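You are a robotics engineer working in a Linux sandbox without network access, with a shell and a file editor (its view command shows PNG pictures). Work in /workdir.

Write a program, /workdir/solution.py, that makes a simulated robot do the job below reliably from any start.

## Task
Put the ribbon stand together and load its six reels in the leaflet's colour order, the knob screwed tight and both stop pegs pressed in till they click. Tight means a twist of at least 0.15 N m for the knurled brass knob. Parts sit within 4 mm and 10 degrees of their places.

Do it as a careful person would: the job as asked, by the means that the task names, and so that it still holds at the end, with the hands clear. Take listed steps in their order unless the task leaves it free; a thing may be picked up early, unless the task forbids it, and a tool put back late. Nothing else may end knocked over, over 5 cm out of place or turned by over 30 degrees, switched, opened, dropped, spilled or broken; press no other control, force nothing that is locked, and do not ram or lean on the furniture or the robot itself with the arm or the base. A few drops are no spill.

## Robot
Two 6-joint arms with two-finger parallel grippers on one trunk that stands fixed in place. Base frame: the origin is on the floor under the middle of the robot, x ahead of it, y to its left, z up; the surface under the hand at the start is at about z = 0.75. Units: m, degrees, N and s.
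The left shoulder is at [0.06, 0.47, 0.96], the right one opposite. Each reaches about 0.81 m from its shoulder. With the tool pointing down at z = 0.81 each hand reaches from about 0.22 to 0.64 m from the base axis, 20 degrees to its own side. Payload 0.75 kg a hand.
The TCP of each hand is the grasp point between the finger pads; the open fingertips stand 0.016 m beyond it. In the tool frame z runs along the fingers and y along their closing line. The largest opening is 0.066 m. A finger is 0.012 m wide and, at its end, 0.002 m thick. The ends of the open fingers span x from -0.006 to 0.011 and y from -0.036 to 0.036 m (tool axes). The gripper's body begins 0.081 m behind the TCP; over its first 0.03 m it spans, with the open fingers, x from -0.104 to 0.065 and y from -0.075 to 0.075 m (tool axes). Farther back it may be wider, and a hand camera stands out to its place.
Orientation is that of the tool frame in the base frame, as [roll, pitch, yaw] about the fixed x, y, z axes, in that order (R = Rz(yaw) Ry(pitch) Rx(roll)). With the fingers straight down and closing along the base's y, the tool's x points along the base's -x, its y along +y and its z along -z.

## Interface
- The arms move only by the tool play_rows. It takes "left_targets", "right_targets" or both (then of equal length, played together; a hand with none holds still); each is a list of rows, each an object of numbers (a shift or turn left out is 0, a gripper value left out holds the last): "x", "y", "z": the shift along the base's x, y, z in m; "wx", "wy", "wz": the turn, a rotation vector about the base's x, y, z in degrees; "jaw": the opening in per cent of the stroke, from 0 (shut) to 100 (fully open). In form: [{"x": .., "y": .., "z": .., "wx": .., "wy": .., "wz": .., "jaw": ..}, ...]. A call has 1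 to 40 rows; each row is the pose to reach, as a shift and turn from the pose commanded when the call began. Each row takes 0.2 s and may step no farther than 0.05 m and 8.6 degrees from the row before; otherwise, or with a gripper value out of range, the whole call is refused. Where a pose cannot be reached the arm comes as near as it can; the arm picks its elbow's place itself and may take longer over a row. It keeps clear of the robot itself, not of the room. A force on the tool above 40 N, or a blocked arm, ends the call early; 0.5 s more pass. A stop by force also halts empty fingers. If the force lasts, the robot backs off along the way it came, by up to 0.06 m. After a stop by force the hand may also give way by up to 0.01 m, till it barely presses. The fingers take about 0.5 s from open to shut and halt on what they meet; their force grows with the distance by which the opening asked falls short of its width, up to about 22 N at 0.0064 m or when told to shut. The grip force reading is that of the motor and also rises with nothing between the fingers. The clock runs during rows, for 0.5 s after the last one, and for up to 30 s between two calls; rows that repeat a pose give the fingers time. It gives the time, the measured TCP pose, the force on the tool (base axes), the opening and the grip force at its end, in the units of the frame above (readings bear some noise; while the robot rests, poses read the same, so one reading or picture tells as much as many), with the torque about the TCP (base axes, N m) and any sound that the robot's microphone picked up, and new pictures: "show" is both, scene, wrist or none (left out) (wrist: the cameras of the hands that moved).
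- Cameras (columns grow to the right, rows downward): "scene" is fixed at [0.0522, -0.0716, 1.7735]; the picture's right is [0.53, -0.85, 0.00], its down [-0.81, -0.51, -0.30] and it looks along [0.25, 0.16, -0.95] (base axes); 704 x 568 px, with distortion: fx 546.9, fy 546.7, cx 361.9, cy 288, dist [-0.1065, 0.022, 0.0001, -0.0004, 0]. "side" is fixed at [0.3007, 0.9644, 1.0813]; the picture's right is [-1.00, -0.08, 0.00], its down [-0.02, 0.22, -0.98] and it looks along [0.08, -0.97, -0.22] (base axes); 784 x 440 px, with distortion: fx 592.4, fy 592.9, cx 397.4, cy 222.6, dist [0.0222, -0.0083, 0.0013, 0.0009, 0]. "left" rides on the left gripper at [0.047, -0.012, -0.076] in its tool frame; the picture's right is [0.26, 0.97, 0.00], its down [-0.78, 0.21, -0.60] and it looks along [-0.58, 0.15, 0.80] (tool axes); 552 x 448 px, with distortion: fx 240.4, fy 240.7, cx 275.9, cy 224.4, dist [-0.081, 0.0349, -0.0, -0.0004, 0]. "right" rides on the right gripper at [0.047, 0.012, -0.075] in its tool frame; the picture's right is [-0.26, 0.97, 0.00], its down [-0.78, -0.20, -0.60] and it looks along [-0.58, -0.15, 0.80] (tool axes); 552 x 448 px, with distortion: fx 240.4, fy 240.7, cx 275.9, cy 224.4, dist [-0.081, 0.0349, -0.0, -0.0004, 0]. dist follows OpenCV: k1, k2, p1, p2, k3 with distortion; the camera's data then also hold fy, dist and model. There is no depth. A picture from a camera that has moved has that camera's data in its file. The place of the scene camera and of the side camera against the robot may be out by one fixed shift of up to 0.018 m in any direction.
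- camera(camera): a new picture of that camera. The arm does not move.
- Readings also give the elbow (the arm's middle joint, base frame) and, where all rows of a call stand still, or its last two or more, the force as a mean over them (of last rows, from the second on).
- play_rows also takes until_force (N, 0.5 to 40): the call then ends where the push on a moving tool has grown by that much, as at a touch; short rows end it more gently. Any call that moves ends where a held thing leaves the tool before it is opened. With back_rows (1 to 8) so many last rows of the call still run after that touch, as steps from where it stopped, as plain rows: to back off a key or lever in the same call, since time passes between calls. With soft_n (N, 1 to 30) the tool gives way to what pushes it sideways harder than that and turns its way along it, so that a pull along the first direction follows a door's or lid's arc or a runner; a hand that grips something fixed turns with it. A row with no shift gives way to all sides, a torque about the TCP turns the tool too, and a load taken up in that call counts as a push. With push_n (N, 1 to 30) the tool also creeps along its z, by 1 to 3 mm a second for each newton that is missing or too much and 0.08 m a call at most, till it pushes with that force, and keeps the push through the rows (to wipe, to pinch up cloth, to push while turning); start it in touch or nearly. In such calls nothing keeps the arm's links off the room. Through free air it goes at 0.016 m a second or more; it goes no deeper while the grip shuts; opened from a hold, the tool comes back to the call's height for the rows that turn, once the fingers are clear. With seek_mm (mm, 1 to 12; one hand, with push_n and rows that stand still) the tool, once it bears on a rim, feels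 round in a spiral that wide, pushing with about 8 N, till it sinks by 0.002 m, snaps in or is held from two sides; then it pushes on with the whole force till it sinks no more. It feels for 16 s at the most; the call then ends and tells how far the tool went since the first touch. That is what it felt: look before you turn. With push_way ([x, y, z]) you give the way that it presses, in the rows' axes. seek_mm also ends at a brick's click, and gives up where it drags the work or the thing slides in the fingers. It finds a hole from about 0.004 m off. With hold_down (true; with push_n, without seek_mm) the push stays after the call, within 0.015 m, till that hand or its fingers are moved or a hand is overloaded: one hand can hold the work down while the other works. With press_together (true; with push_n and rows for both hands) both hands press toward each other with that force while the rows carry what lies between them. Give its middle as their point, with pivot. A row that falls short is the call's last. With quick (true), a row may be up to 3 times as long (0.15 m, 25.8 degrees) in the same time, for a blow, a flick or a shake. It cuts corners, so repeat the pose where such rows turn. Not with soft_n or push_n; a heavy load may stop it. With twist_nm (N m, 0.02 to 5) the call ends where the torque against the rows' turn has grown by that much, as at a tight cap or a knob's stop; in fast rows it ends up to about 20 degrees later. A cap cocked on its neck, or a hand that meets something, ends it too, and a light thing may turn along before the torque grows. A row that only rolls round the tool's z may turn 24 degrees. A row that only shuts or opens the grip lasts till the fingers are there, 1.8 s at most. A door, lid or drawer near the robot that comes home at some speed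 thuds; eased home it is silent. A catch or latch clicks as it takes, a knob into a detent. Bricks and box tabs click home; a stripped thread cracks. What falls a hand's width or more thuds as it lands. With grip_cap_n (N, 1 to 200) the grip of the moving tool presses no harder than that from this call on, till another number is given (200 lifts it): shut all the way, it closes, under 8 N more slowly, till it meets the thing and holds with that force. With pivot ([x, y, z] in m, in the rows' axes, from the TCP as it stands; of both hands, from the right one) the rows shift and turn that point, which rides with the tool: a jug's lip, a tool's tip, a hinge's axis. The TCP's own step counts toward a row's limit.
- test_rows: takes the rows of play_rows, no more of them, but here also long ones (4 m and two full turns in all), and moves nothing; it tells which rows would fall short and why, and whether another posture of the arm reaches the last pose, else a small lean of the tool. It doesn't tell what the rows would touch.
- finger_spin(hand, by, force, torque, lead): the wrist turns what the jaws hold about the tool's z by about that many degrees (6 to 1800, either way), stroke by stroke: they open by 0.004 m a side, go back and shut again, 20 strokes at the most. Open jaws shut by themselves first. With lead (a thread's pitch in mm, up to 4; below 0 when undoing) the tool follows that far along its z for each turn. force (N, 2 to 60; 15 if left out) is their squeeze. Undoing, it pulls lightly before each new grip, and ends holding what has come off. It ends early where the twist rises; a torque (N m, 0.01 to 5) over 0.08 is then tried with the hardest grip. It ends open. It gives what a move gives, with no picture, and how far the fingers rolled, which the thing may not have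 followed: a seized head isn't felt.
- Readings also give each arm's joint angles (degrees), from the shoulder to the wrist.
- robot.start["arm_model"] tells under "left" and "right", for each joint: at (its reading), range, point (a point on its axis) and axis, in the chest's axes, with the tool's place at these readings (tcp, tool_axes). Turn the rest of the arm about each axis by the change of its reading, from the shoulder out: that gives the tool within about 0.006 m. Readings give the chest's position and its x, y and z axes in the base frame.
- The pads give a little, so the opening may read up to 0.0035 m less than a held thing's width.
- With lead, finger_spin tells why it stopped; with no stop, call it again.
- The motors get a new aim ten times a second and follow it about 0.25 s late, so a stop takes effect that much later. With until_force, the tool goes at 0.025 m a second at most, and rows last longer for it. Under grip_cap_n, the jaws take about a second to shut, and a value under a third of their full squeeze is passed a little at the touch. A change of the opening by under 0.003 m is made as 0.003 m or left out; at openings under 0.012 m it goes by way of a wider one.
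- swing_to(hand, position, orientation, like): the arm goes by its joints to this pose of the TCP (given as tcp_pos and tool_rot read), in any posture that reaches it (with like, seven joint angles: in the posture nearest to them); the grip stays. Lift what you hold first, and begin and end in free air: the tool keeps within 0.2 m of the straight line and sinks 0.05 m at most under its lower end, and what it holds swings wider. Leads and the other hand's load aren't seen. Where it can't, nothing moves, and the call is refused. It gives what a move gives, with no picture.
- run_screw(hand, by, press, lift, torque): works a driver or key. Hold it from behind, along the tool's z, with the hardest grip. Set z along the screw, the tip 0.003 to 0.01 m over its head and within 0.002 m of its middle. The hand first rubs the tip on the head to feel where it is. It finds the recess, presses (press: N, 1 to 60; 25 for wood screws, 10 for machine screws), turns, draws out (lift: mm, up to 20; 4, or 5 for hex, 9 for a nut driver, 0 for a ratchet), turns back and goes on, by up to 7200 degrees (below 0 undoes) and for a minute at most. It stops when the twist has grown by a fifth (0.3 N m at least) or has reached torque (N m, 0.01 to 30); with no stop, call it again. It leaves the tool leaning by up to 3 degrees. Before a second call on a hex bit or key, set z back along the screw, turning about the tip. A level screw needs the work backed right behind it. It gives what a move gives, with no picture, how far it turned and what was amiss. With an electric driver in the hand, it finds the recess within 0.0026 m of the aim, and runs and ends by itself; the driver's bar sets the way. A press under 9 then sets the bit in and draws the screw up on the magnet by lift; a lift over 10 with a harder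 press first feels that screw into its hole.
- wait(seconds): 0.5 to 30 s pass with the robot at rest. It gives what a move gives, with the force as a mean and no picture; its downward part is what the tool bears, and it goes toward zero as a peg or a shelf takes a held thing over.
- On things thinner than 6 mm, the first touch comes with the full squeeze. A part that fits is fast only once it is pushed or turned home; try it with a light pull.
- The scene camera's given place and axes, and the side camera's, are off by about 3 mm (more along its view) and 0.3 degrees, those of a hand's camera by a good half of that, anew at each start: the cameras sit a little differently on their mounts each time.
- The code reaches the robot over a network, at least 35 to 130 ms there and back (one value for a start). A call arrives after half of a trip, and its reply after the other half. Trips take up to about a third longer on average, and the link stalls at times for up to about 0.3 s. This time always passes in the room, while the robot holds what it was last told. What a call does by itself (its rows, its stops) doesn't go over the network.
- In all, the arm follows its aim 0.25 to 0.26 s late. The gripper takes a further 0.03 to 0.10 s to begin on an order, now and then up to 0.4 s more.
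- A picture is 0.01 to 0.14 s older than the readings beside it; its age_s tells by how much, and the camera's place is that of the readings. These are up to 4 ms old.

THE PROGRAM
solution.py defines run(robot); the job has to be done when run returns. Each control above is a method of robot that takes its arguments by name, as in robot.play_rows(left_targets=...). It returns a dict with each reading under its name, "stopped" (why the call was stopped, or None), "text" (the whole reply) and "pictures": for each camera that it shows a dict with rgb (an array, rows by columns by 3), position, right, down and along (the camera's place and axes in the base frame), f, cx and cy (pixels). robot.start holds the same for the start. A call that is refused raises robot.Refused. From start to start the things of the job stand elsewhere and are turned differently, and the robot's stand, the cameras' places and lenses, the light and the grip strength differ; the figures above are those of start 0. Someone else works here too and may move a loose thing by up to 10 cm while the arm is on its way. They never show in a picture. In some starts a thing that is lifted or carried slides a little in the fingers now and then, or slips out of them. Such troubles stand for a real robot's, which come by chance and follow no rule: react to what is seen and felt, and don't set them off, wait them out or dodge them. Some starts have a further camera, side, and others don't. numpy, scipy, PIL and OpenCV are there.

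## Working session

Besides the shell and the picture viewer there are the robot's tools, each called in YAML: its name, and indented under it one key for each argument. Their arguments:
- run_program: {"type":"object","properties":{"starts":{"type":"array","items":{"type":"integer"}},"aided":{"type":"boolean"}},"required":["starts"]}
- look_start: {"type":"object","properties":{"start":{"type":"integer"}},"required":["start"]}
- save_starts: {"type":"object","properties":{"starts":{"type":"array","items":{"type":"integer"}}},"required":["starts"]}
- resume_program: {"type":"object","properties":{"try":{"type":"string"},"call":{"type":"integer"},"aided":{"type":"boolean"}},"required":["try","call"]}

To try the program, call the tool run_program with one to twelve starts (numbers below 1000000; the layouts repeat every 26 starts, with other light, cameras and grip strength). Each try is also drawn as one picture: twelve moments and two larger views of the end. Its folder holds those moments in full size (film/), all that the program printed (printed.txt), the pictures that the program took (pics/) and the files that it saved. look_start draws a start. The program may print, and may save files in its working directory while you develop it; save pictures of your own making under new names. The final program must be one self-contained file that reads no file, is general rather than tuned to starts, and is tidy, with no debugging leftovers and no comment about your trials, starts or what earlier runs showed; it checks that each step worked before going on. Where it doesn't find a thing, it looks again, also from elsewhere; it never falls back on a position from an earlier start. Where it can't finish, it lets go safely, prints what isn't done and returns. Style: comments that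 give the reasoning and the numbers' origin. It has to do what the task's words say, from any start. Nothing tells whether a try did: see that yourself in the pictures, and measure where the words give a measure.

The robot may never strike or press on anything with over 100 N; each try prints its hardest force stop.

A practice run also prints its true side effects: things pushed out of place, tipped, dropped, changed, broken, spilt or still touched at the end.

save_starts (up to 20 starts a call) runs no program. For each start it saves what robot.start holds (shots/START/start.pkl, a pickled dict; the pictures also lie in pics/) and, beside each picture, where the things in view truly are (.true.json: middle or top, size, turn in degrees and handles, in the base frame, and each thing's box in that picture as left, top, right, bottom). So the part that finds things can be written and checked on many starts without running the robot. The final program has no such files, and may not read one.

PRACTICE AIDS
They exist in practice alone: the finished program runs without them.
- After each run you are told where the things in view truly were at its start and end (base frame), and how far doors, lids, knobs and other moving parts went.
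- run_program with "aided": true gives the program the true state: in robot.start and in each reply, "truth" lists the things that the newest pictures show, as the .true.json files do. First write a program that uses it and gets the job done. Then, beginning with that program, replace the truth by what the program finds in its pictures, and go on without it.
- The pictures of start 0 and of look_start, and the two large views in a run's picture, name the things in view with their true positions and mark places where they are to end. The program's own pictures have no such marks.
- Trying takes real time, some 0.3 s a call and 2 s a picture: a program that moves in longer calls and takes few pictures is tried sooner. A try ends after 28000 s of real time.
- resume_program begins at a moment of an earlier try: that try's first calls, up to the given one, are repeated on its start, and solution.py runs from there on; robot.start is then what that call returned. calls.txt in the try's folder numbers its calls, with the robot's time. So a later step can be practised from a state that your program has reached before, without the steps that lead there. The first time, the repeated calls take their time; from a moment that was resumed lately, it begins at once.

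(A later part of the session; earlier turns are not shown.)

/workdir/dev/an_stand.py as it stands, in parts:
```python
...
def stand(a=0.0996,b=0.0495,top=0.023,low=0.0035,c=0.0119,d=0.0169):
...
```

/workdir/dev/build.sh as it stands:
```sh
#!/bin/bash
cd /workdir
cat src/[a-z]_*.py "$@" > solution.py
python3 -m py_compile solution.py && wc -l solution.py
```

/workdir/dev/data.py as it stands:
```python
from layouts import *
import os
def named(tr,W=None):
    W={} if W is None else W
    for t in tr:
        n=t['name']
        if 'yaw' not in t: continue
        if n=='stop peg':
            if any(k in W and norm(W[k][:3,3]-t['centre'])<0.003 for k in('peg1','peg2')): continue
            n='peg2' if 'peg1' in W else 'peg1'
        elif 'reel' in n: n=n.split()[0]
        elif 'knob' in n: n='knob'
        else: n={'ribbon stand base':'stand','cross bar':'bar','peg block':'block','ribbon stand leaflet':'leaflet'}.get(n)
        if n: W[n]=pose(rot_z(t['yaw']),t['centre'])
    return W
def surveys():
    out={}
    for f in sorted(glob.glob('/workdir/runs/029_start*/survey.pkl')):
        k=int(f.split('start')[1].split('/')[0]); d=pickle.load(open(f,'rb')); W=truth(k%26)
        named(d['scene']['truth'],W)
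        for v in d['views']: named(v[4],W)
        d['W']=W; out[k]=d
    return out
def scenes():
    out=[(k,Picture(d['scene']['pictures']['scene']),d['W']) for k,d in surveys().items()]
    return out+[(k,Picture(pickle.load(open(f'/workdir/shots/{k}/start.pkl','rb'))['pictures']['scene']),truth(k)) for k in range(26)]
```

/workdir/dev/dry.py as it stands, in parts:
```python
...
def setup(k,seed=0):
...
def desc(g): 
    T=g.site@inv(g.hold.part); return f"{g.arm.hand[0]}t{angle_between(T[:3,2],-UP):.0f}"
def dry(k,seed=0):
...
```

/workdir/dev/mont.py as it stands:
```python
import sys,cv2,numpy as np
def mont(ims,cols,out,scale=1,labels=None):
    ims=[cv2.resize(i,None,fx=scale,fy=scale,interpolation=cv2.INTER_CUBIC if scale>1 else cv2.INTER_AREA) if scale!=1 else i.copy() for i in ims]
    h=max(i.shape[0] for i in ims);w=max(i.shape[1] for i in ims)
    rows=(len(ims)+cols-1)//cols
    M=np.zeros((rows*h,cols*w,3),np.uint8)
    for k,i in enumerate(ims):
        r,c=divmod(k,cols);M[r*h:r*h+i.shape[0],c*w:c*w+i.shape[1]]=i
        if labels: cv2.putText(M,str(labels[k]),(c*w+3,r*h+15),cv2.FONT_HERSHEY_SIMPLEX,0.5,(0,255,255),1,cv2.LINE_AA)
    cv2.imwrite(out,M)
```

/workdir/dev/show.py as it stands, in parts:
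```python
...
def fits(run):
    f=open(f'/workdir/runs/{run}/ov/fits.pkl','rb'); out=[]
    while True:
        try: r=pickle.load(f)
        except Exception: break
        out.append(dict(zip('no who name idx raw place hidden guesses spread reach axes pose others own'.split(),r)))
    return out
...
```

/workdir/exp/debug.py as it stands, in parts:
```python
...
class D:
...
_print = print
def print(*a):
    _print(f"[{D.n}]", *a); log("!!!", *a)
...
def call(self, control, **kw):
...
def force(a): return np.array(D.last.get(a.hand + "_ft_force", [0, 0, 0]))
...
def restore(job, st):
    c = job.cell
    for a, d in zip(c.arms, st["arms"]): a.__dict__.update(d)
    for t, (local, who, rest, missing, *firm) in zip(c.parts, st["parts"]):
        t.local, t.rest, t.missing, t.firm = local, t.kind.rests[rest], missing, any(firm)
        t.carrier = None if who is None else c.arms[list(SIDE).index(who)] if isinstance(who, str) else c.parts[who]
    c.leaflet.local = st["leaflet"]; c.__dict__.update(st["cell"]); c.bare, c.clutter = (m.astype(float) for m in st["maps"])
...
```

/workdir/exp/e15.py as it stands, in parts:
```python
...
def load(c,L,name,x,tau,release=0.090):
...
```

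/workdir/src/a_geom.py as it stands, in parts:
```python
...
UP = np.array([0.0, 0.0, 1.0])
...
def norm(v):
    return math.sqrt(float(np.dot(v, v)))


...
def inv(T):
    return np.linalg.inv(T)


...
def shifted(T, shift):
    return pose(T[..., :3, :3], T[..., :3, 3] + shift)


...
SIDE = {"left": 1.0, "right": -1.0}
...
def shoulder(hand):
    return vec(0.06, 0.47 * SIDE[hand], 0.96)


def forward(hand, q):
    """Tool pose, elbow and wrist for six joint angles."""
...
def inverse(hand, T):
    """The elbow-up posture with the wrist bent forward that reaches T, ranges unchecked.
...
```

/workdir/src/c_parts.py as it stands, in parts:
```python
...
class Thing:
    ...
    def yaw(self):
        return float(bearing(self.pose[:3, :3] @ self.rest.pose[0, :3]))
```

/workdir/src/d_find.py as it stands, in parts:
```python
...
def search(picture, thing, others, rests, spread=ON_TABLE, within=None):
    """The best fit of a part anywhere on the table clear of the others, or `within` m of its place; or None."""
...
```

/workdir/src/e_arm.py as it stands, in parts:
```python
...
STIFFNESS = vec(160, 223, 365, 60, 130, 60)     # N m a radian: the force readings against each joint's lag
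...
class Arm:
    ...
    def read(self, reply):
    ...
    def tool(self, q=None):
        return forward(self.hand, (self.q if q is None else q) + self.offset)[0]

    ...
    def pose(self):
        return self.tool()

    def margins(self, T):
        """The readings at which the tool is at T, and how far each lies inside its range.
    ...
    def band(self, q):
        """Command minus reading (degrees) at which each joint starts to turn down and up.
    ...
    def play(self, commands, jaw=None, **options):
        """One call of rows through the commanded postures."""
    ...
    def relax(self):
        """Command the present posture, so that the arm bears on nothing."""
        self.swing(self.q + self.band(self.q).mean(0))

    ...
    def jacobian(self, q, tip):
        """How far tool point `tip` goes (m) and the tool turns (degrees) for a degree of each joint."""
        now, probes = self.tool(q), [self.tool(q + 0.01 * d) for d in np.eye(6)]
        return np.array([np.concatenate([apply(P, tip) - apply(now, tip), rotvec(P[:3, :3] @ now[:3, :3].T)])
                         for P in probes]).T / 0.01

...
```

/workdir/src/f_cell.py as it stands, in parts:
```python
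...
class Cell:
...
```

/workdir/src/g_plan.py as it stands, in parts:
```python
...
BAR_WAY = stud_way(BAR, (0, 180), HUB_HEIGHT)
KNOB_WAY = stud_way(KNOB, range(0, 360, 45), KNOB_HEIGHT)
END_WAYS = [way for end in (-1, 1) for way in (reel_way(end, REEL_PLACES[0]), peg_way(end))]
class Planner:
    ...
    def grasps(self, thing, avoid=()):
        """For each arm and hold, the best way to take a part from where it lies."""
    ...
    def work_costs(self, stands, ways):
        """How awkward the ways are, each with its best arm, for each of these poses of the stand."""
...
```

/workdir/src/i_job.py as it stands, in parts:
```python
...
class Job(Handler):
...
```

View /workdir/runs/038_start15/film.png

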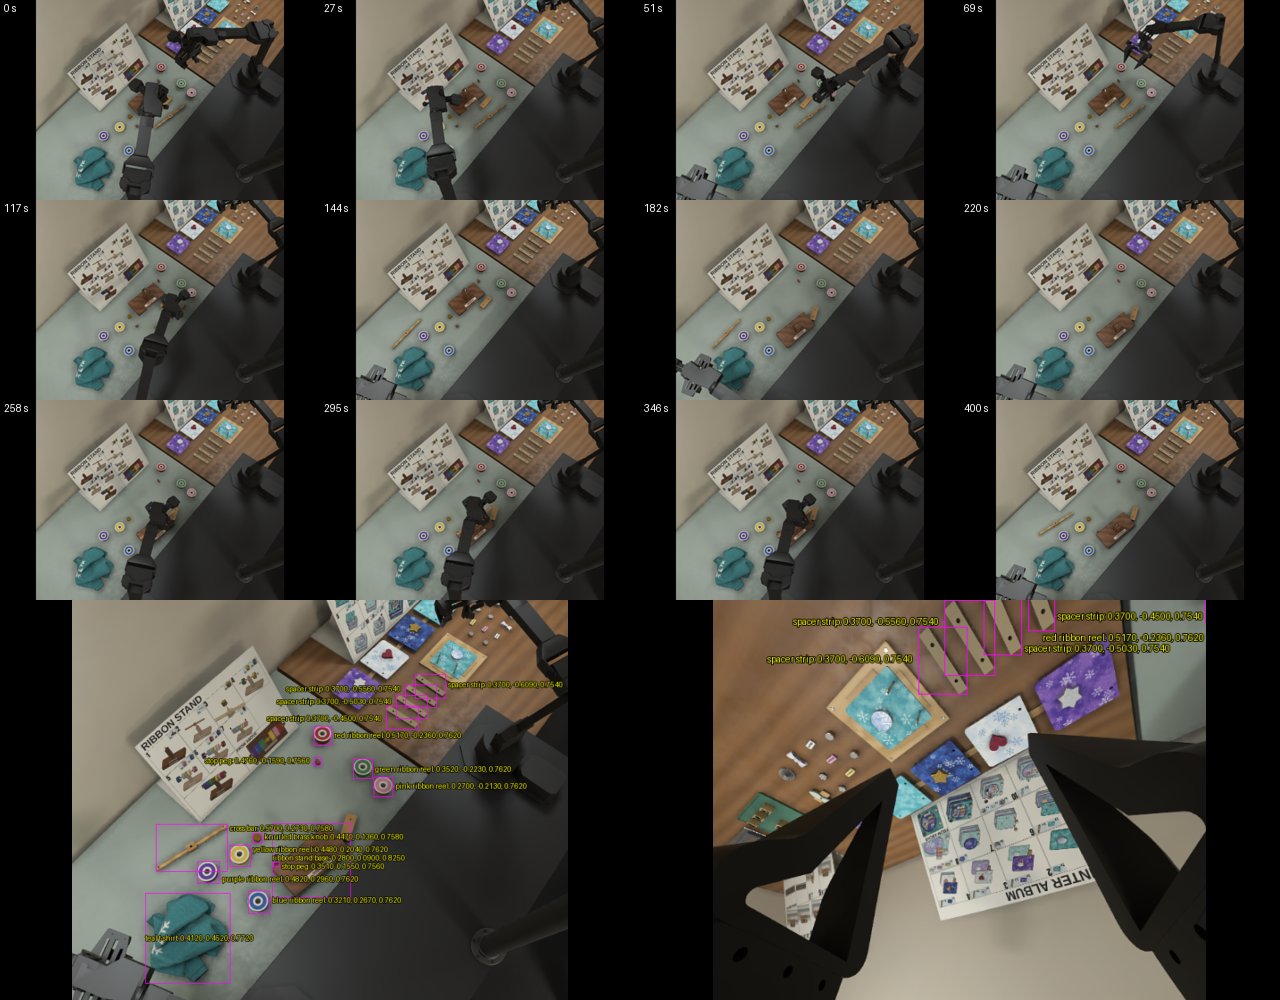

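```bash
cd /workdir; awk '$1>=50 && $1<=86' runs/038_start15/log.txt | grep -vE "fit (landmarks|survey)" | cut -c1-150 | head -40; echo; awk '$1>=28 && $1<=72' runs/038_start2/log.txt | grep -vE "fit |find|settle|jaw" | cut -c1-150 | head -40; echo;  awk '$1>=28 && $1<=90' runs/035_start28/log.txt | grep -E "PICK|PUT|held|survey|block" | cut -c1-150 | head -20
```

```text
  50  137.2   jaw (0.032,) 0.0324
  52  144.3   travel left 1 miss [-1.1 -0.4  0.7] q [-20.1 -15.1 100.    0.2  85.3  -0.1]
  53  144.3     find stop peg True [ 470.  -156.7  756.5] 0 pic 53
  53  144.3 survey []
  53  144.3 PICK stand left tilt 45 cost 0.1 at [448.  -21.4 745.6] final False
  55  153.9   travel left 2 miss [-0.4 -0.4  0.6] q [ 67.4  38.   75.5 -50.4  51.4  86.4]
  56  153.9     fit watch stand pic 56 share 0.88 n 294 off [-0.9  2.1  2.8] [-0.3  1.1 -0.6]
  59  157.6   settle True 3 [-0.6  0.4 -0.1] 0.1 q [ 64.4  42.5  72.6 -51.   48.1  85.2]
  60  157.6     fit watch stand pic 60 share 0.89 n 263 off [-3.  -0.4  1.1] [-0.3  0.5  0.3]
  63  161.1   settle True 3 [-0.5 -0.   0.3] 0.2 q [ 62.8  46.8  68.5 -51.1  47.3  84.4]
  64  162.8   jaw (0.0, 4) 0.0238
  66  165.0     fit measure_hold stand pic 66 share 0.83 n 207 off [ 1.4 -1.2 -0.4] [-0.9 -0.9 -0.3]
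  66  165.0   held stand 0.0238 [-2.1 -1.   1.2] [ 0.8 -1.3 -0.4]
  66  165.0 PUT stand [280.  90. 750.] -97
  67  168.7   travel left 1 miss [ -1.5   3.6 -11. ] q [ 77.7  16.9 112.6 -55.6  50.6 106.4]
  68  168.7     fit measure_hold stand pic 68 share 0.77 n 184 off [ 2.7 -0.5 -0. ] [-0.2 -2.1  0.2]
  72  174.4   jaw (0.06,) 0.0597
  75  183.6   travel left 2 miss [-0.6 -0.4  0.3] q [-20.  -15.3 100.3   0.   84.8  -0.2]
  76  183.6     find spare block True [267.5 -51.3 757.8] 0 pic 76
  76  183.6     find knob True [443.9 136.8 758.4] 0 pic 76
  76  183.6     find stop peg False  0 pic 76
  76  183.6 survey ['stop peg unknown']
  76  183.6 PICK cross bar left tilt 0 cost 0.1 at [564.6 350.  758. ] final True
  77  189.7   travel left 1 miss [ 0.6 -0.4  0.2] q [ 14.   40.4  70.4   0.2  67.8 -76.7]
  78  189.7     fit watch cross bar pic 78 share 1.00 n 210 off [-0.   0.  -0.6] [-0.8  0.1  0. ]
  81  193.4   settle True 3 [-0.2  0.6  1.4] 0.4 q [ 14.   43.6  72.6  -0.   62.5 -76.7]
  82  193.4     fit watch cross bar pic 82 share 0.98 n 211 off [ 0.1 -0.1  0.4] [-0.7 -0.   0. ]
  85  196.9   settle True 3 [0.5 0.1 0. ] 0.3 q [ 13.9  47.   72.6   0.3  59.2 -77.4]
  86  198.6   jaw (0.0, 4) 0.0194

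  28   68.8 survey []
  28   68.8 survey []
  28   68.8 calibrated [array([ 0.7,  0.4, -0.3, -2.3,  0. , -0.9]), array([ 0.7, -0.1, -0.1, -2.4,  0.3, -2. ])] [array([ 1.2, -0.5,  1.4]), array([ 
  28   68.8 === STEP cross bar cpu 46
  29  103.3   travel right 1 miss [-0.9  0.5 -2.2] q [-19.8 -15.1 100.5  -0.3  84.8   0. ]
  30  103.3 survey []
  30  103.3 PICK cross bar left tilt 0 cost 0.0 at [304.3 111.7 758. ] final True
  31  110.5   travel left 1 miss [ 1.3 -3.   0.2] q [ 55.4  25.6  96.5   2.1  57.3 -30.1]
  44  123.4   held cross bar 0.0193 [-0.1  0.2 -0.6] [-0.4 -0.9  0.1]
  44  123.4 PUT cross bar [590. 350. 758.] 60
  46  133.0   travel left 2 miss [-0.8 -0.9 -0. ] q [11.3 46.7 62.3  3.5 70.8 72.3]
  53  145.4   travel left 1 miss [-0.5 -0.9 -1.4] q [-19.9 -15.  100.3   0.1  85.    0.1]
  54  145.4 survey []
  54  145.4 PICK stand left tilt 45 cost 0.7 at [570.5  32.1 747.5] final False
  56  154.1   travel left 2 miss [-0.5 -0.6  1.2] q [ 53.7  45.2  61.  -43.3  54.3  77.9]
  67  165.3   held stand 0.0237 [ 1.  -0.6 -1. ] [ 0.2 -0.5 -0.4]
  67  165.3 PUT stand [340. 150. 750.] -89
  68  168.3   >> play_rows ['stopped in row 11 (left hand): the arm was blocked; the commanded pose is now the measured one']
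  69  169.1 !!! cross bar: the left arm was stopped: stopped in row 11 (left hand): the arm was blocked; the commanded pose is now the measured one
  69  169.1 === STEP cross bar cpu 51
  71  176.4   travel left 2 miss [ 0.1 -0.4 -4.4] q [-20.2 -14.5 100.3   0.4  85.1  -0.2]
  72  176.4 survey []
  72  176.4 PUT stand [390. 150. 750.] -45

  28   70.4     find spare block True [401.8 -25.4 757.2] 0 pic 3
  28   70.4 survey []
  28   70.4     find spare block True [401.4 -25.6 757.2] 0 pic 3
  28   70.4 survey []
  30  104.8 survey []
  30  104.8 PICK cross bar left tilt 0 cost 0.0 at [304.2 112.8 758.4] final True
  44  124.2   held cross bar 0.0195 [ 0.2  0.1 -0.9] [-0.1 -0.9  0. ]
  44  124.2 PUT cross bar [590. 350. 758.] 60
  54  145.2 survey []
  54  145.2 PICK stand left tilt 45 cost 0.9 at [571.2  32.  745.8] final False
  67  164.6   held stand 0.0238 [ 0.5 -0.4 -1.8] [ 0.3  0.9 -0.1]
  67  164.6 PUT stand [340. 150. 750.] -88
  77  181.6     fit survey spare block pic 77 share 0.08 n 5 off [ 1.  -0.7  0. ] [ 0.   0.  -0.4]
  77  181.6     fit survey stop peg pic 77 share 0.00 n 0 off [ 0. -0.  0.] [ 0. -0. -0.]
  77  181.6     find spare block True [353.1 -22.4 757.2] 0 pic 77
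  77  181.6 survey []
  77  181.6 PICK stop peg left tilt 0 cost 1.4 at [249.8  79.  756.4] final False
```

```bash
cd /workdir; python3 - <<'EOF'
import pickle, numpy as np
np.set_printoptions(precision=1, suppress=True)
for run in ("038_start15", "038_start2"):
    f = open(f"runs/{run}/ov/fits.pkl", "rb")
    while True:
        try: r = pickle.load(f)
        except EOFError: break
        if r[2] == "stand" and 55 < r[0] < 75: print(run, r[0], r[1], r[11][:3, 3] * 1000, r[11][:3, 2] * 57.3)
EOF
sed -n 64,70p runs/038_start15/calls.txt | cut -c1-900
```

```text
038_start15 56 watch [447.1 -19.3 748.4] [ 1.1  0.3 57.3]
038_start15 60 watch [446.  -19.2 749.5] [ 0.5  0.3 57.3]
038_start15 66 measure_hold [439.9  -8.3 756.4] [ 1.6 -2.6 57.2]
038_start15 68 measure_hold [279.3  95.  789. ] [-1.1 -0.8 57.3]
038_start2 57 watch [569.2  32.7 747.9] [ 0.7  0.4 57.3]
038_start2 61 watch [568.5  32.7 748.4] [ 0.9  0.3 57.3]
038_start2 67 measure_hold [559.2  41.3 760.1] [ 2.5 -1.9 57.2]
64 162.8 s play_rows
65 165.0 s play_rows
66 165.1 s camera
67 168.7 s play_rows
68 168.8 s camera
69 170.3 s play_rows
70 171.7 s play_rows
```

```bash
cd /workdir; cat dev/lib.py | head -30; cat > dev/an_lift.py <<'EOF'
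from lib import *
import pickle, glob, re
np.set_printoptions(precision=2, suppress=True, linewidth=200)
for d in sorted(glob.glob("/workdir/runs/03[58]_start*")):
    log = open(d + "/log.txt").read()
    m = re.search(r"PICK stand (\w+)", log)
    if not m: continue
    hand = m.group(1); st = pickle.load(open(sorted(glob.glob(d + "/ov/state_*.pkl"))[0], "rb")); a = st["arms"][hand == "right"]
    arm = Arm.__new__(Arm); arm.__dict__.update(a); arm.hand = hand
    q0 = np.array(re.findall(r"settle.* q \[(.*)\]", log[m.end():])[1].split(), float)
    f = open(d + "/ov/fits.pkl", "rb"); R = []
    while True:
        try: r = pickle.load(f)
        except EOFError: break
        if r[2] == "stand" and r[1] == "measure_hold": R.append(r)
    if not R: continue
    q1 = arm.margins(R[0][5] @ inv(arm.mount))[0]; goal = arm.margins(shifted(arm.tool(q0), 0.05 * UP))[0]
    unit_ = np.degrees(np.degrees(arm.jacobian(q1, np.zeros(3))[2]) / STIFFNESS)
    print(d[-11:], hand, "rise", ((arm.tool(q1) - arm.tool(q0))[2, 3] * 1000).round(), "asked", goal - q0, "short", goal - q1, "N", ((goal - q1) / unit_)[1:5].round(1), "z", [round(r[11][2, 3] * 1000) for r in R[:2]])
EOF
cd dev; python3 an_lift.py
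```

```text
import sys,pickle,glob,json,time
sys.path.insert(0,'/workdir/dev')
from mont import mont
for f in sorted(glob.glob('/workdir/src/[a-y]_*.py')): exec(compile(open(f).read(),f,'exec'))
np.set_printoptions(precision=4,suppress=True,linewidth=200)
def overlay(pic,items,zoom=2,box=None):
    im=cv2.resize(pic.rgb.astype(np.uint8)[:,:,::-1],None,fx=zoom,fy=zoom,interpolation=cv2.INTER_CUBIC)
    allp=[]
    for k,(sh,X) in enumerate(items):
        _,px,n,st,w=visible_edges(pic,sh,X,[i for j,i in enumerate(items) if j!=k])
        allp.append(px)
        for p,s in zip(px,st):
            q=np.rint((p+0.5)*zoom-0.5).astype(int)
            cv2.circle(im,tuple(map(int,q)),1 if zoom>2.5 else 0,(0,255,0) if s.any() else (255,255,0),-1)
    if box=='auto':
        p=np.vstack(allp); 
        if len(p)==0: return im
        lo=np.maximum(p.min(0)-10,0);hi=p.max(0)+10; box=[*lo,*hi]
    if box is not None:
        b=(np.array(box)*zoom).astype(int); im=im[b[1]:b[3],b[0]:b[2]]
    return im
def handlog(run):
    out=[];last=None
    for tag,r in pickle.load(open(f'/workdir/runs/{run}/log.pkl','rb')):
        if 'left_tcp_pos' in r: last=r
        for c,p in (r.get('pictures') or {}).items():
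            out.append((tag,c,p,last,r.get('truth')))
    return out
def readT(r,h): return pose(Rotation.from_euler('xyz',r[h+'_tool_rot'],degrees=True).as_matrix(),r[h+'_tcp_pos'])
def darkmask(P):
035_start26 left rise 33.0 asked [ 0.   -4.32 -3.01  3.59  6.69 -4.68] short [ 0.23 -1.42 -0.35 -1.68 -0.06  1.08] N [ 9.9  6.3 39.5  2.2] z [783, 784]
035_start28 left rise 10.0 asked [-0.   -3.39 -3.15  3.15  4.77 -5.48] short [ 0.16 -3.53  0.43 -1.1  -0.71  0.37] N [21.  -7.4 10.7 37.2] z [761, 787]
035_start35 left rise 9.0 asked [ 0.   -4.04 -2.43  2.83  4.26 -5.63] short [ 0.24 -4.2   0.78 -1.06 -0.56  0.27] N [  27.7  -15.2    9.2 -814.5] z [761, 788]
035_start36 left rise 32.0 asked [ 0.   -4.58 -2.9   4.23  6.62 -5.47] short [ 0.31 -1.64 -0.22 -1.06 -0.36  0.84] N [11.9  4.1 22.  14.3] z [781, 783]
035_start41 right rise 7.0 asked [ 0.   -4.26 -2.24  2.88  4.18 -5.75] short [ 0.06 -4.03 -0.24 -0.47  0.14 -0.18] N [27.5  4.9  4.1 23.6] z [760, 755]
038_start15 left rise 6.0 asked [ 0.   -4.24 -2.23  4.05  4.23 -6.35] short [ 0.08 -3.97  0.08 -1.1  -0.08  0.59] N [25.6 -1.4 10.9 10.7] z [756, 789]
/038_start2 left rise 12.0 asked [-0.   -3.42 -3.1   3.13  4.77 -5.43] short [ 0.12 -3.53  0.8  -1.11 -0.94  0.31] N [ 21.  -13.8  10.8  48.6] z [760, 793]
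/038_start7 right rise 3.0 asked [ 0.   -4.02 -2.45  5.16  4.79 -6.75] short [ 0.06 -3.88 -0.28 -0.76 -0.23  0.  ] N [23.4  4.6  9.9  8.9] z [755, 755]/workdir/dev/an_lift.py:19: RuntimeWarning: divide by zero encountered in divide
  print(d[-11:], hand, "rise", ((arm.tool(q1) - arm.tool(q0))[2, 3] * 1000).round(), "asked", goal - q0, "short", goal - q1, "N", ((goal - q1) / unit_)[1:5].round(1), "z", [round(r[11][2, 3] * 1000) for r in R[:2]])
```

```bash
cd /workdir; cat > exp/s1.py <<'EOF'


def run(robot):
    os.makedirs("ov", exist_ok=True); D.log = open("log.txt", "w"); D.fits = open("ov/fits.pkl", "wb")
    st = pickle.load(open("/workdir/runs/038_start15/ov/state_0028.pkl", "rb")); D.n = 200
    robot.start = robot.wait(seconds=0.5); robot.start["pictures"] = {h: robot.camera(camera=h)["pictures"][h] for h in SIDE}
    job = Job(Cell(robot)); aims = [a.aim for a in job.cell.arms]; qs = [a.q for a in job.cell.arms]; restore(job, st); cell = job.cell
    cell.call("wait", seconds=0.5); arm = cell.arms[0]; arm.relax(); z0 = arm.pose[2, 3]; q0 = arm.q.copy()
    for d in (2, 4, 6, 8, 10, 12):
        r = arm.play([q0 + arm.band(q0)[0] * (0, 1, 0, 0, 0, 0) + (0, -d, 0, 0, 0, 0)] * 5)
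        _print(d, "dq", arm.q - q0, "lag", arm.aim - arm.q, "dz", round((arm.pose[2, 3] - z0) * 1000), "F", force(arm), r["stopped"])
        if arm.pose[2, 3] - z0 > 0.07 or r["stopped"]: break
EOF
dev/build.sh exp/debug.py exp/s1.py
```

```text
2564 solution.py
```

resume_program:
  try: "038_start15"
  call: 64
  aided: true

```text
start 15: the program ran to its end; ended at 172 s after 9 calls; force stops 1, the hardest at 40 N; side effects: reel stand is still touched; picture: runs/039_start15/film.png
truly, at the start (base frame, m): ribbon stand base middle [0.448, -0.02, 0.82], turned -98.0 degrees; cross bar middle [0.277, -0.025, 0.758], turned -102.0 degrees; purple ribbon reel middle [0.482, 0.296, 0.762], turned -141.0 degrees; blue ribbon reel middle [0.321, 0.267, 0.762], turned -92.0 degrees; green ribbon reel middle [0.352, -0.223, 0.762], turned -11.0 degrees; yellow ribbon reel middle [0.448, 0.204, 0.762], turned -129.0 degrees; pink ribbon reel middle [0.27, -0.213, 0.762], turned 167.0 degrees; red ribbon reel middle [0.517, -0.236, 0.762], turned -119.0 degrees; knurled brass knob middle [0.452, 0.121, 0.758], turned -161.0 degrees; stop peg middle [0.38, 0.132, 0.756], turned 66.0 degrees; stop peg middle [0.476, -0.159, 0.756], turned 162.0 degrees; peg block middle [0.35, -0.075, 0.758], turned -90.0 degrees; spacer strip middle [0.37, -0.45, 0.754], turned -88.0 degrees
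truly, at the end (base frame, m): ribbon stand base middle [0.446, -0.02, 0.82], turned -97.0 degrees; cross bar middle [0.569, 0.348, 0.758], turned -90.0 degrees; purple ribbon reel middle [0.482, 0.296, 0.762], turned -141.0 degrees; blue ribbon reel middle [0.321, 0.267, 0.762], turned -92.0 degrees; green ribbon reel middle [0.352, -0.223, 0.762], turned -11.0 degrees; yellow ribbon reel middle [0.448, 0.204, 0.762], turned -129.0 degrees; pink ribbon reel middle [0.27, -0.213, 0.762], turned 167.0 degrees; red ribbon reel middle [0.517, -0.236, 0.762], turned -119.0 degrees; knurled brass knob middle [0.452, 0.121, 0.758], turned -161.0 degrees; stop peg middle [0.38, 0.132, 0.756], turned 66.0 degrees; stop peg middle [0.476, -0.159, 0.756], turned 162.0 degrees; peg block middle [0.35, -0.075, 0.758], turned -90.0 degrees; ribbon stand leaflet middle [0.697, -0.007, 0.883], turned -91.0 degrees; spacer strip middle [0.37, -0.556, 0.754], turned -89.0 degrees; spacer strip middle [0.37, -0.609, 0.754], turned -92.0 degrees; spacer strip middle [0.37, -0.503, 0.754], turned -91.0 degrees
2 dq [ 0.  -0.2  0.1  0.7  0.1 -0.3] lag [-0.  -4.7 -0.1 -0.7 -0.1  0.3] dz 0 F [  7.7 -12.2 -12.2] None
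4 dq [ 0.  -0.3  0.2  0.7  0.3 -0.1] lag [-0.  -6.6 -0.2 -0.7 -0.3  0.1] dz 1 F [ 11.1 -22.5 -17.3] None
6 dq [ 0.  -0.4  0.5  0.5 -0.   0.1] lag [ 0.  -1.7 -0.3  0.  -0.   0. ] dz 0 F [ 4.6 -8.8 -0.5] stopped in row 3 (left hand): the force on the tool passed its limit at 40 N (the readings are from after the stop); the commanded pose is now the measured one
```

```bash
cd /workdir; cat > dev/an_lift2.py <<'EOF'
from lib import *
import pickle, glob, re
np.set_printoptions(precision=2, suppress=True, linewidth=200)
for d in sorted(glob.glob("/workdir/runs/0[23][0-9]_start*")):
    try: log = open(d + "/log.txt").read()
    except: continue
    m = re.search(r"PICK stand (\w+)", log)
    if not m or not glob.glob(d + "/ov/state_*.pkl"): continue
    hand = m.group(1); st = pickle.load(open(sorted(glob.glob(d + "/ov/state_*.pkl"))[0], "rb")); a = st["arms"][hand == "right"]
    arm = Arm.__new__(Arm); arm.__dict__.update(a); arm.hand = hand
    f = open(d + "/ov/fits.pkl", "rb"); R = []
    while True:
        try: r = pickle.load(f)
        except EOFError: break
        if r[2] == "stand" and r[1] == "measure_hold": R.append(r)
    out = []
    for r in R[:2]:
        q1 = arm.margins(r[5] @ inv(arm.mount))[0]; T, e, w = forward(hand, q1 + arm.offset)
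        out.append(f"e/w/tip {[round(1000*norm((p - shoulder(hand))[:2])) for p in (e, w, r[11][:3, 3])]} z {r[11][2,3]*1000-750:.0f}")
    print(d[-11:], hand[0], *out)
EOF
cd dev; python3 an_lift2.py; cat dry.py | head -50
```

```text
030_start10 l e/w/tip [193, 461, 536] z 33 e/w/tip [185, 450, 519] z 33
030_start24 l e/w/tip [215, 478, 505] z 36 e/w/tip [184, 432, 400] z 40
/031_start0 l e/w/tip [204, 478, 556] z 33 e/w/tip [195, 464, 525] z 34
031_start10 l e/w/tip [192, 461, 537] z 33 e/w/tip [185, 450, 518] z 33
031_start24 l e/w/tip [215, 477, 505] z 37 e/w/tip [184, 432, 400] z 40
/032_start0 l e/w/tip [205, 479, 557] z 33 e/w/tip [195, 464, 525] z 34
032_start10 l e/w/tip [193, 463, 536] z 34 e/w/tip [186, 452, 518] z 34
032_start24 l e/w/tip [215, 479, 506] z 37 e/w/tip [185, 433, 401] z 40
/034_start0 l e/w/tip [205, 479, 555] z 33 e/w/tip [195, 464, 526] z 34
035_start26 l e/w/tip [204, 477, 557] z 33 e/w/tip [196, 467, 525] z 34
035_start28 l e/w/tip [284, 577, 658] z 11 e/w/tip [134, 355, 424] z 37
035_start35 l e/w/tip [264, 545, 598] z 11 e/w/tip [217, 482, 576] z 38
035_start36 l e/w/tip [193, 461, 535] z 31 e/w/tip [185, 451, 518] z 33
035_start41 r e/w/tip [256, 531, 578] z 10 e/w/tip [226, 479, 531] z 5
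038_start15 l e/w/tip [258, 534, 611] z 6 e/w/tip [143, 374, 434] z 39
/038_start2 l e/w/tip [284, 578, 658] z 10 e/w/tip [213, 480, 456] z 43
/038_start7 r e/w/tip [264, 544, 646] z 5 e/w/tip [260, 538, 628] z 5
from data import *
np.set_printoptions(precision=2)
class Fake:
    class Refused(Exception): pass
def setup(k,seed=0):
    d=pickle.load(open(f'/workdir/shots/{k}/start.pkl','rb')); r=Fake(); r.start=d; c=Cell(r); W=truth(k)
    S={kk%26:v for kk,v in SUR.items()}
    if k in S: W=S[k]['W']
    P=Picture((S[k]['scene'] if k in S else d)['pictures']['scene']); P.table=table_colour([P])
    for n,t in dict(stand=c.stand,bar=c.bar,knob=c.knob,block=c.block,peg1=c.pegs[0],peg2=c.pegs[1],**c.reels).items():
        if n in W: t.put(t.rest.at(*W[n][:2,3],bearing(W[n][:3,0])+(180 if 'peg' in n else 0)))
    if 'leaflet' in W: c.leaflet.local=W['leaflet']@pose(rot_x(59.5),(0,-.097,-.1267))
    else: c.leaflet.local=(read_leaflet(P) or (0,pose(rot_z(-90)@rot_x(59.5),(.72,.05,.756))))[1]
    if k in S: c.map_table(P)
    else:
        x,y=CELLS[...,0],CELLS[...,1]; front=min(t.pose[0,3] for t in c.parts if t.known)-.04; right=min(t.pose[1,3] for t in c.parts if t.known)-.04
        left=max(t.pose[1,3] for t in c.parts if t.known)+.08
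        c.bare=GRID*ndimage.distance_transform_edt((x>front)&(y>right)&(y<left)); c.clutter=GRID*ndimage.distance_transform_edt((y>right)&(y<left))
    g=np.random.default_rng(k+100*seed)
    for a in c.arms: a.offset=g.normal(0,1,6)*(1,.5,.6,2.5,1.6,2.5); a.q=PARKED.copy()
    return c
SUR=surveys()
def desc(g): 
    T=g.site@inv(g.hold.part); return f"{g.arm.hand[0]}t{angle_between(T[:3,2],-UP):.0f}"
def dry(k,seed=0):
    t0=time.time(); c=setup(k,seed); p=Planner(c); out=[]; ways=[BAR_WAY,KNOB_WAY]+END_WAYS; S0=c.stand.pose
    def view(): return draw({**{n:t.pose for n,t in c.reels.items() if t.known},**{n:t.pose for n,t in dict(stand=c.stand,bar=c.bar,knob=c.knob,block=c.block,peg1=c.pegs[0],peg2=c.pegs[1]).items() if t.known},'leaflet':pose(rot_z(bearing(c.leaflet.pose[:3,0])),apply(c.leaflet.pose,(0,.19,0)))},[S0])
    now=p.work_costs(c.stand.pose[None],ways)[0]; out.append(f'now {now:.1f}')
    if now>4:
        cost,g,site=p.stand_site(ways)
        if g is None: out.append('NO STAND SITE'); print(k,*out); return view()
        out.append(f'S {cost:.1f} {desc(g)}/{g.cost:.1f} w{p.work_costs(site[None],ways)[0]:.1f}')
        for t in c.parts:
            if t.known and t.kind.opening and t is not c.stand and p.gaps(site,t)<0.012:
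                cc,g,s=p.lay_down(t,p.grasps(t),avoid=[Thing('x',STAND,place=site)]); out.append(f'aside {t.name[:4]} {cc:.1f}')
                if g: t.put(s)
        c.stand.put(site)
    im=view()
    steps=[(c.bar,BAR_WAY),(c.knob,KNOB_WAY)]+[(c.reels[n],reel_way(e,x)) for x,pr in zip(REEL_PLACES,(('green','yellow'),('blue','pink'),('purple','red'))) for e,n in zip((-1,1),pr)]+[(c.pegs[0],peg_way(-1)),(c.pegs[1],peg_way(1))]
    for t,way in steps:
        if not t.known: continue
        s=t.name[:2] if t.kind is not PEG else 'peg'
        for n in range(3):
            cost,g,site=p.fetch(t,way)
            if g is None: s+=f':FAIL({len(p.grasps(t))},{len(p.onward(t.rest,way))})'; break
            s+=f':{desc(g)}={cost:.1f}'
            if site is None: break
            t.put(site); cv2.drawMarker(im,(int(290-site[1,3]*500),int(330-(site[0,3]-0.15)*500)),COL.get(t.colour,(0,0,0)),cv2.MARKER_TILTED_CROSS,8,2)
        T=way.poses[0,-1]
        if t is c.bar: T=pose(None,(0,0,BAR_AXIS))
```

```bash
cd /workdir; tail -8 dev/dry.py; cat > dev/an_lift3.py <<'EOF'
import re
src = open("dry.py").read(); exec(src[:src.index("def dry(")])
def index(arm, T):
    _, e, w = forward(arm.hand, inverse(arm.hand, T)); s = shoulder(arm.hand)
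    return np.dot((0.815, 0.917, 0.95), [norm((p - s)[:2]) for p in (e, w, T[:3, 3])])
for k in range(26):
    c = setup(k); p = Planner(c); ways = [BAR_WAY, KNOB_WAY] + END_WAYS
    each = [p.work_costs(c.stand.pose[None], [w])[0] for w in ways]
    G = p.grasps(c.stand); I = sorted((index(g.arm, g.site @ inv(g.hold.part)), g.cost, desc(g)) for g in G)
    print(k, (c.stand.pose[:2, 3] * 1000).round(), round(c.stand.yaw()), "blk", (c.block.pose[:2, 3] * 1000).round(), np.round(each, 1), *([f"{i:.2f}/{cst:.1f}/{d}" for i, cst, d in I[:2]] if sum(each) > 4 else []))
EOF
cd dev; python3 an_lift3.py; grep -E "PICK stand|PUT stand|held stand|travel|!!!|>>" ../runs/035_start41/log.txt | awk '$1>28 && $1<80' | cut -c1-140
```

```text
            if site is None: break
            t.put(site); cv2.drawMarker(im,(int(290-site[1,3]*500),int(330-(site[0,3]-0.15)*500)),COL.get(t.colour,(0,0,0)),cv2.MARKER_TILTED_CROSS,8,2)
        T=way.poses[0,-1]
        if t is c.bar: T=pose(None,(0,0,BAR_AXIS))
        t.put(c.stand.pose@T,c.stand); out.append(s)
    print(k,*out,f'{time.time()-t0:.0f}s',flush=True); return im
if __name__=='__main__':
    ks=list(eval(sys.argv[1])); ims=[dry(k,int(sys.argv[3]) if len(sys.argv)>3 else 0) for k in ks]; mont(ims,5,f'/workdir/v/{sys.argv[2]}.png',0.75,ks)
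0 [495. 116.] 77 blk [350.  25.] [inf 1.3 0.5 0.3 0.1 0.1] 1.07/1.1/lt60 1.07/1.2/lt72
1 [582. -17.] -179 blk [450. -25.] [inf inf inf inf 0.3 0.2] 1.40/2.4/rt72 1.40/2.8/rt80
2 [568.  32.] -88 blk [400. -25.] [inf inf 0.3 0.2 1.5 0.5] 1.36/1.8/lt72 1.36/2.2/lt80
3 [449. 101.] 97 blk [300. -25.] [0.2 0.  0.3 0.2 0.2 0.2]
4 [445.   6.] -86 blk [350. -75.] [inf inf 0.2 0.2 0.2 0.2] 1.19/2.3/lt72 1.19/1.2/lt60
5 [423.  76.] -82 blk [300.  25.] [0.1 0.  0.2 0.2 0.2 0.2]
6 [596.  60.] 106 blk [450.  25.] [inf inf inf 2.7 0.2 0.2] 1.35/1.8/lt72 1.35/2.3/lt80
7 [474.  39.] -70 blk [350. -75.] [inf inf 0.3 0.3 0.8 0.6] 1.15/2.4/lt72 1.15/1.3/lt72
8 [444.  84.] -91 blk [300.  25.] [0.5 0.2 0.2 0.2 0.2 0.2]
9 [461.   4.] -85 blk [350. -75.] [inf inf 0.2 0.2 0.2 0.2] 1.22/1.5/lt72 1.22/1.2/lt60
10 [528. 184.] 87 blk [400.  75.] [1.  0.3 inf 0.9 0.1 0.1] 1.05/1.1/lt60 1.05/1.2/lt72
11 [497.  -4.] 89 blk [350. -75.] [inf inf 0.2 0.2 0.2 0.2] 1.29/2.3/rt72 1.29/1.3/rt72
12 [544. -16.] 114 blk [400. -25.] [inf inf inf 2.3 0.9 0.3] 1.28/1.7/rt72 1.28/2.0/rt80
13 [449. 119.] -98 blk [350.  25.] [0.  0.  0.1 0.1 0.4 0.3]
14 [413.  27.] -88 blk [300. -25.] [inf inf 0.2 0.2 0.2 0.2] 1.12/1.3/lt60 1.12/1.8/lt72
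15 [448. -20.] -98 blk [350. -75.] [inf inf 0.2 0.2 0.2 0.2] 1.16/1.5/rt72 1.16/1.3/rt60
16 [499.  46.] 82 blk [350. -25.] [inf inf 0.2 0.2 0.1 0.1] 1.21/1.2/lt72 1.21/1.0/lt60
17 [516.  -2.] -99 blk [350.  25.] [inf inf 0.4 0.3 0.2 0.2] 1.30/3.8/rt72 1.30/1.3/rt72
18 [534. -28.] -4 blk [ 400. -125.] [inf inf 0.2 0.2 inf inf] 1.31/1.4/rt72 1.32/1.0/rt72
19 [552.  92.] -90 blk [400.  25.] [inf inf 0.2 0.2 2.  0.6] 1.24/1.2/lt72 1.24/0.9/lt60
20 [526. 354.] -96 blk [350.  25.] [0.1 0.  0.4 0.4 inf 1.9] 0.86/2.3/lt60 0.87/3.6/lt60
21 [485.  83.] -89 blk [400.  75.] [inf inf 0.2 0.2 0.3 0.2] 1.16/0.9/lt60 1.16/0.6/lt60
22 [496. -20.] -70 blk [350. -75.] [inf inf 0.7 0.3 0.6 0.7] 1.21/1.4/rt72 1.22/0.9/rt72
23 [425.  90.] -91 blk [300.  25.] [0.  0.  0.2 0.2 0.2 0.2]
24 [498. 205.] 81 blk [350.  25.] [0.  0.  3.9 0.5 0.1 0.1] 0.95/1.2/lt60 0.96/1.0/lt60
25 [506.   4.] 70 blk [350.  25.] [inf inf 0.4 0.3 1.4 1.3] 1.25/1.4/lt72 1.26/0.9/lt72
  29  105.1   travel right 1 miss [-0.9  1.3 -2.9] q [-19.5 -15.2 100.7  -0.5  84.7   0.4]
  32  114.6   travel right 2 miss [ 2.4  0.9 -3.4] q [36.5 41.2 71.4  1.2 66.5 59.4]
  50  135.1   travel right 1 miss [ 0.7 -0.7 -0.3] q [ 28.6  25.  104.5   0.9  50.  -17.9]
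  57  147.2   travel right 1 miss [ 0.7 -0.   3.4] q [-19.8 -15.1  99.5  -0.3  85.1   0.3]
  58  147.2 PICK stand right tilt 45 cost 0.1 at [446.1 -19.8 749. ] final False
  60  156.8   travel right 2 miss [-0.3  1.5 -1.5] q [ 67.5  39.8  72.4 -48.   63.3  94.3]
  71  167.8   held stand 0.0238 [ 0.3  0.2 -2. ] [-0.2 -0.1  0.3]
  71  167.8 PUT stand [430. -75. 750.] -97
  72  170.0   travel right 1 miss [ -5.5  -3.8 -44.4] q [ 60.9  36.8  86.1 -50.7  54.6  95.8]
```

```bash
cd /workdir; sed -n 1,125p src/d_find.py; grep -n "def balls" -A22 src/b_fit.py
```

```text
# ---------------------------------------------------------------------------
# Finding parts: a blob of the right colour and size seen from above, then a fit of its edges.
# ---------------------------------------------------------------------------
GRID = 0.002
CELLS = np.stack(np.meshgrid(np.arange(0.16, 0.80, GRID), np.arange(-0.50, 0.70, GRID), [TABLE], indexing="ij"),
                 -1)[:, :, 0]      # all of the table that a hand can reach

# How far a fit may stray from its guess: turns (degrees) about x, y, z and shifts (m) along them.
ON_TABLE = vec(1, 1, 10, 0.01, 0.01, 0.002)     # base axes; the arm's own error is the only tilt
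ROUGH = vec(6, 6, 10, 0.03, 0.03, 0.03)         # base axes, before the arm's offsets are known
IN_HAND = vec(2, 6, 2, 0.003, 0.001, 0.003)     # tool axes; the pads set all but the turn about y


def cell_of(points):
    index = np.rint((points[..., :2] - CELLS[0, 0, :2]) / GRID).astype(int)
    return tuple(np.moveaxis(np.clip(index, 0, np.array(CELLS.shape[:2]) - 1), -1, 0))


def top_view(picture, height):
    """The picture's colours on the level plane `height` above the table, and where it shows that plane."""
    seen = apply(inv(picture.place), CELLS + height * UP)
    pixels = picture.project(seen)
    # Past 58 degrees off its axis the lens model folds back into the picture.
    shown = picture.shows(pixels) & (np.hypot(seen[..., 0], seen[..., 1]) < 1.6 * seen[..., 2])
    return picture.sample(picture.soft, pixels), shown


def table_colour(pictures):
    """The commonest colour between the two arms."""
    middle = (np.abs(CELLS[..., 0] - 0.45) < 0.15) & (np.abs(CELLS[..., 1]) < 0.3)
    views = [top_view(picture, 0.0) for picture in pictures]
    return np.median(np.vstack([colours[shown & middle] for colours, shown in views]), axis=0)


def tones(colours, table):
    r, g, b = np.moveaxis(np.log(colours / table + 0.02), -1, 0)
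    return np.stack([r - g, b - g, (r + g + b) / 3], -1).astype(np.float32)


def likeness(tone, colour):
    """From 0 to 1. Cameras differ in saturation, so strong colours get more leeway; shadows halve the light."""
    best = 0.0
    for a, b, v in TONES[colour]:
        hue = ((tone[..., 0] - a) ** 2 + (tone[..., 1] - b) ** 2) / (0.07 + 0.27 * math.hypot(a, b)) ** 2
        best = np.maximum(best, np.exp(-0.5 * (hue + (tone[..., 2] - v) ** 2 / 0.45 ** 2)))
    return best.astype(np.float32)


def greyness(tone):
    """From 0 to 1: how like the table the hue is, in light or shadow."""
    return np.exp(-0.5 * (tone[..., 0] ** 2 + tone[..., 1] ** 2) / 0.11 ** 2)


def rectangle(length, width, yaw, size):
    offsets = np.arange(-size, size + 1) * GRID
    u, v = np.moveaxis(np.stack(np.meshgrid(offsets, offsets, indexing="ij"), -1) @ rot_z(yaw)[:2, :2], -1, 0)
    return (np.clip((length / 2 - np.abs(u)) / GRID + 0.5, 0, 1) * np.clip((width / 2 - np.abs(v)) / GRID + 0.5, 0, 1))


def blobs(like, ground, length, width, allowed, count):
    """The best places (x, y, yaw, score) for a rectangle that is `like` inside and has `ground` around it."""
    size = int((math.hypot(length, width) / 2 + 0.012) / GRID)
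    yaws = np.arange(0, 180, min(30.0, math.degrees(0.016 / length))) if length > 1.2 * width else [0.0]
    score, best_yaw = np.zeros_like(like), np.zeros_like(like)
    for yaw in yaws:
        inside = rectangle(length, width, yaw, size)
        around = rectangle(length + 0.02, width + 0.02, yaw, size) - rectangle(length + 0.008, width + 0.008, yaw, size)
        response = cv2.filter2D(like, -1, inside / inside.sum() - around / around.sum())
        response *= 0.3 + 0.7 * cv2.filter2D(ground, -1, around / around.sum())
        best_yaw[response > score] = yaw
        score = np.maximum(score, response)
    tops = (score == ndimage.maximum_filter(score, 15)) & allowed & (score > max(0.1, 0.4 * score[allowed].max(initial=0)))
    order = np.argsort(-score[tops])[:count]
    return np.column_stack([CELLS[tops][:, :2], best_yaw[tops], score[tops]])[order]


def covered(picture, things, height=0.0):
    """The cells (at that height) that the things hide in the picture."""
    points = (CELLS[::2, ::2] + height * UP).reshape(-1, 3)
    hidden = np.zeros(len(points), bool)
    for thing in things:
        hidden |= thing.shape.hides(apply(inv(thing.pose), picture.place[:3, 3]), apply(inv(thing.pose), points))
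    hidden = hidden.reshape(CELLS[::2, ::2].shape[:2]).astype(np.uint8)
    return cv2.resize(hidden, CELLS.shape[1::-1], interpolation=cv2.INTER_NEAREST) > 0


def fit_part(picture, shape, guess, spread, reach=0.0, bodies=(), axes=np.eye(3), tries=3):
    """Fit a shape near its guessed pose, which may be `reach` m out. The fit's `pose` is in the base frame.

    `spread` is given in `axes`; `bodies` are the other things, as (shape, pose).
    """
    X = inv(picture.place) @ guess
    share = (guess[:3, :3].T @ axes) ** 2
    spread = np.sqrt(np.concatenate([share @ spread[:3] ** 2, share @ spread[3:] ** 2]))
    screens = [(other, inv(picture.place) @ T) for other, T in bodies]
    screens = [(other, Y) for other, Y in screens
               if angle_between(X[:3, 3], Y[:3, 3]) < shape.apparent(X) + other.apparent(Y) + 3.0]
    pixels = min(40.0, reach * picture.f / norm(X[:3, 3]))
    starts = [X] + (slide_search(picture, shape, X, pixels, screens, tries) if pixels > 3 else [])
    reaches = (8, 6, 4, 3, 2, 2) if norm(X[:3, 3]) < picture.f / 1000 else (4, 3, 2, 2)
    fit = max((fit_shape(picture, shape, start, spread, reaches, screens, X) for start in starts),
              key=lambda fit: fit.amount)
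    fit.pose = picture.place @ fit.X
    return fit


def fit_thing(picture, thing, guesses, spread, reach, others, axes=np.eye(3), tries=3):
    """The best fit from several guesses. What it carries goes with each guess; what is `firm` there is fitted with it."""
    firm = [other for other in others if other.rides(thing) and other.firm]
    shape = thing.shape
    if firm:
        shape = Group([(part.shape, inv(thing.pose) @ part.pose) for part in (thing, *firm)])
    fits = [fit_part(picture, shape, guess, spread, reach, [
        (other.shape, guess @ inv(thing.pose) @ other.pose if other.rides(thing) else other.pose)
        for other in others if other not in firm], axes, tries) for guess in guesses]
    return max(fits, key=lambda fit: fit.amount)


def colour_match(picture, thing, T):
    """How much of the part's blob has its colour if it lies at T."""
    length, width, height = thing.rest.blob
    spots = np.stack(np.meshgrid(np.linspace(-0.4, 0.4, 9) * length, np.linspace(-0.4, 0.4, 9) * width, [height]), -1)
    pixels = picture.project(apply(inv(picture.place) @ T @ inv(thing.rest.pose), spots[:, :, 0]))
    shown = picture.shows(pixels)
    like = likeness(tones(picture.sample(picture.soft, pixels), picture.table), thing.colour)
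168:    def balls(self):
169-        """Balls (x, y, z, radius) that roughly fill the shape."""
170-        balls = []
171-        for s in self.solids:
172-            half = np.maximum((s.high - s.low) / 2, s.radius * (np.arange(3) != s.axis))
173-            radius = max(half.min(), 0.004)
174-            room = np.maximum(half - radius, 0)
175-            for offset in product(*(np.linspace(-r, r, int(np.ceil(r / radius / 1.5)) + 1) for r in room)):
176-                balls.append((*((s.low + s.high) / 2 + offset), radius))
177-        return np.array(balls)
178-
179-    def spans(self, eye, rays):
180-        """Where each ray (eye + t * ray) enters and leaves each solid; row 0 stands for no solid."""
181-        rays = np.where(np.abs(rays) < 1e-9, 1e-9, rays)
182-        enter, leave = [np.full(len(rays), np.inf)], [np.full(len(rays), -np.inf)]
183-        for s in self.solids:
184-            t = np.stack([(s.low - eye) / rays, (s.high - eye) / rays])
185-            if s.axis is None:
186-                near, far = t.min(0).max(1), t.max(0).min(1)
187-            else:
188-                across = [k for k in range(3) if k != s.axis]
189-                o, d = (eye - s.low)[across], rays[:, across]
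190-                a, b = (d * d).sum(1), d @ o
```

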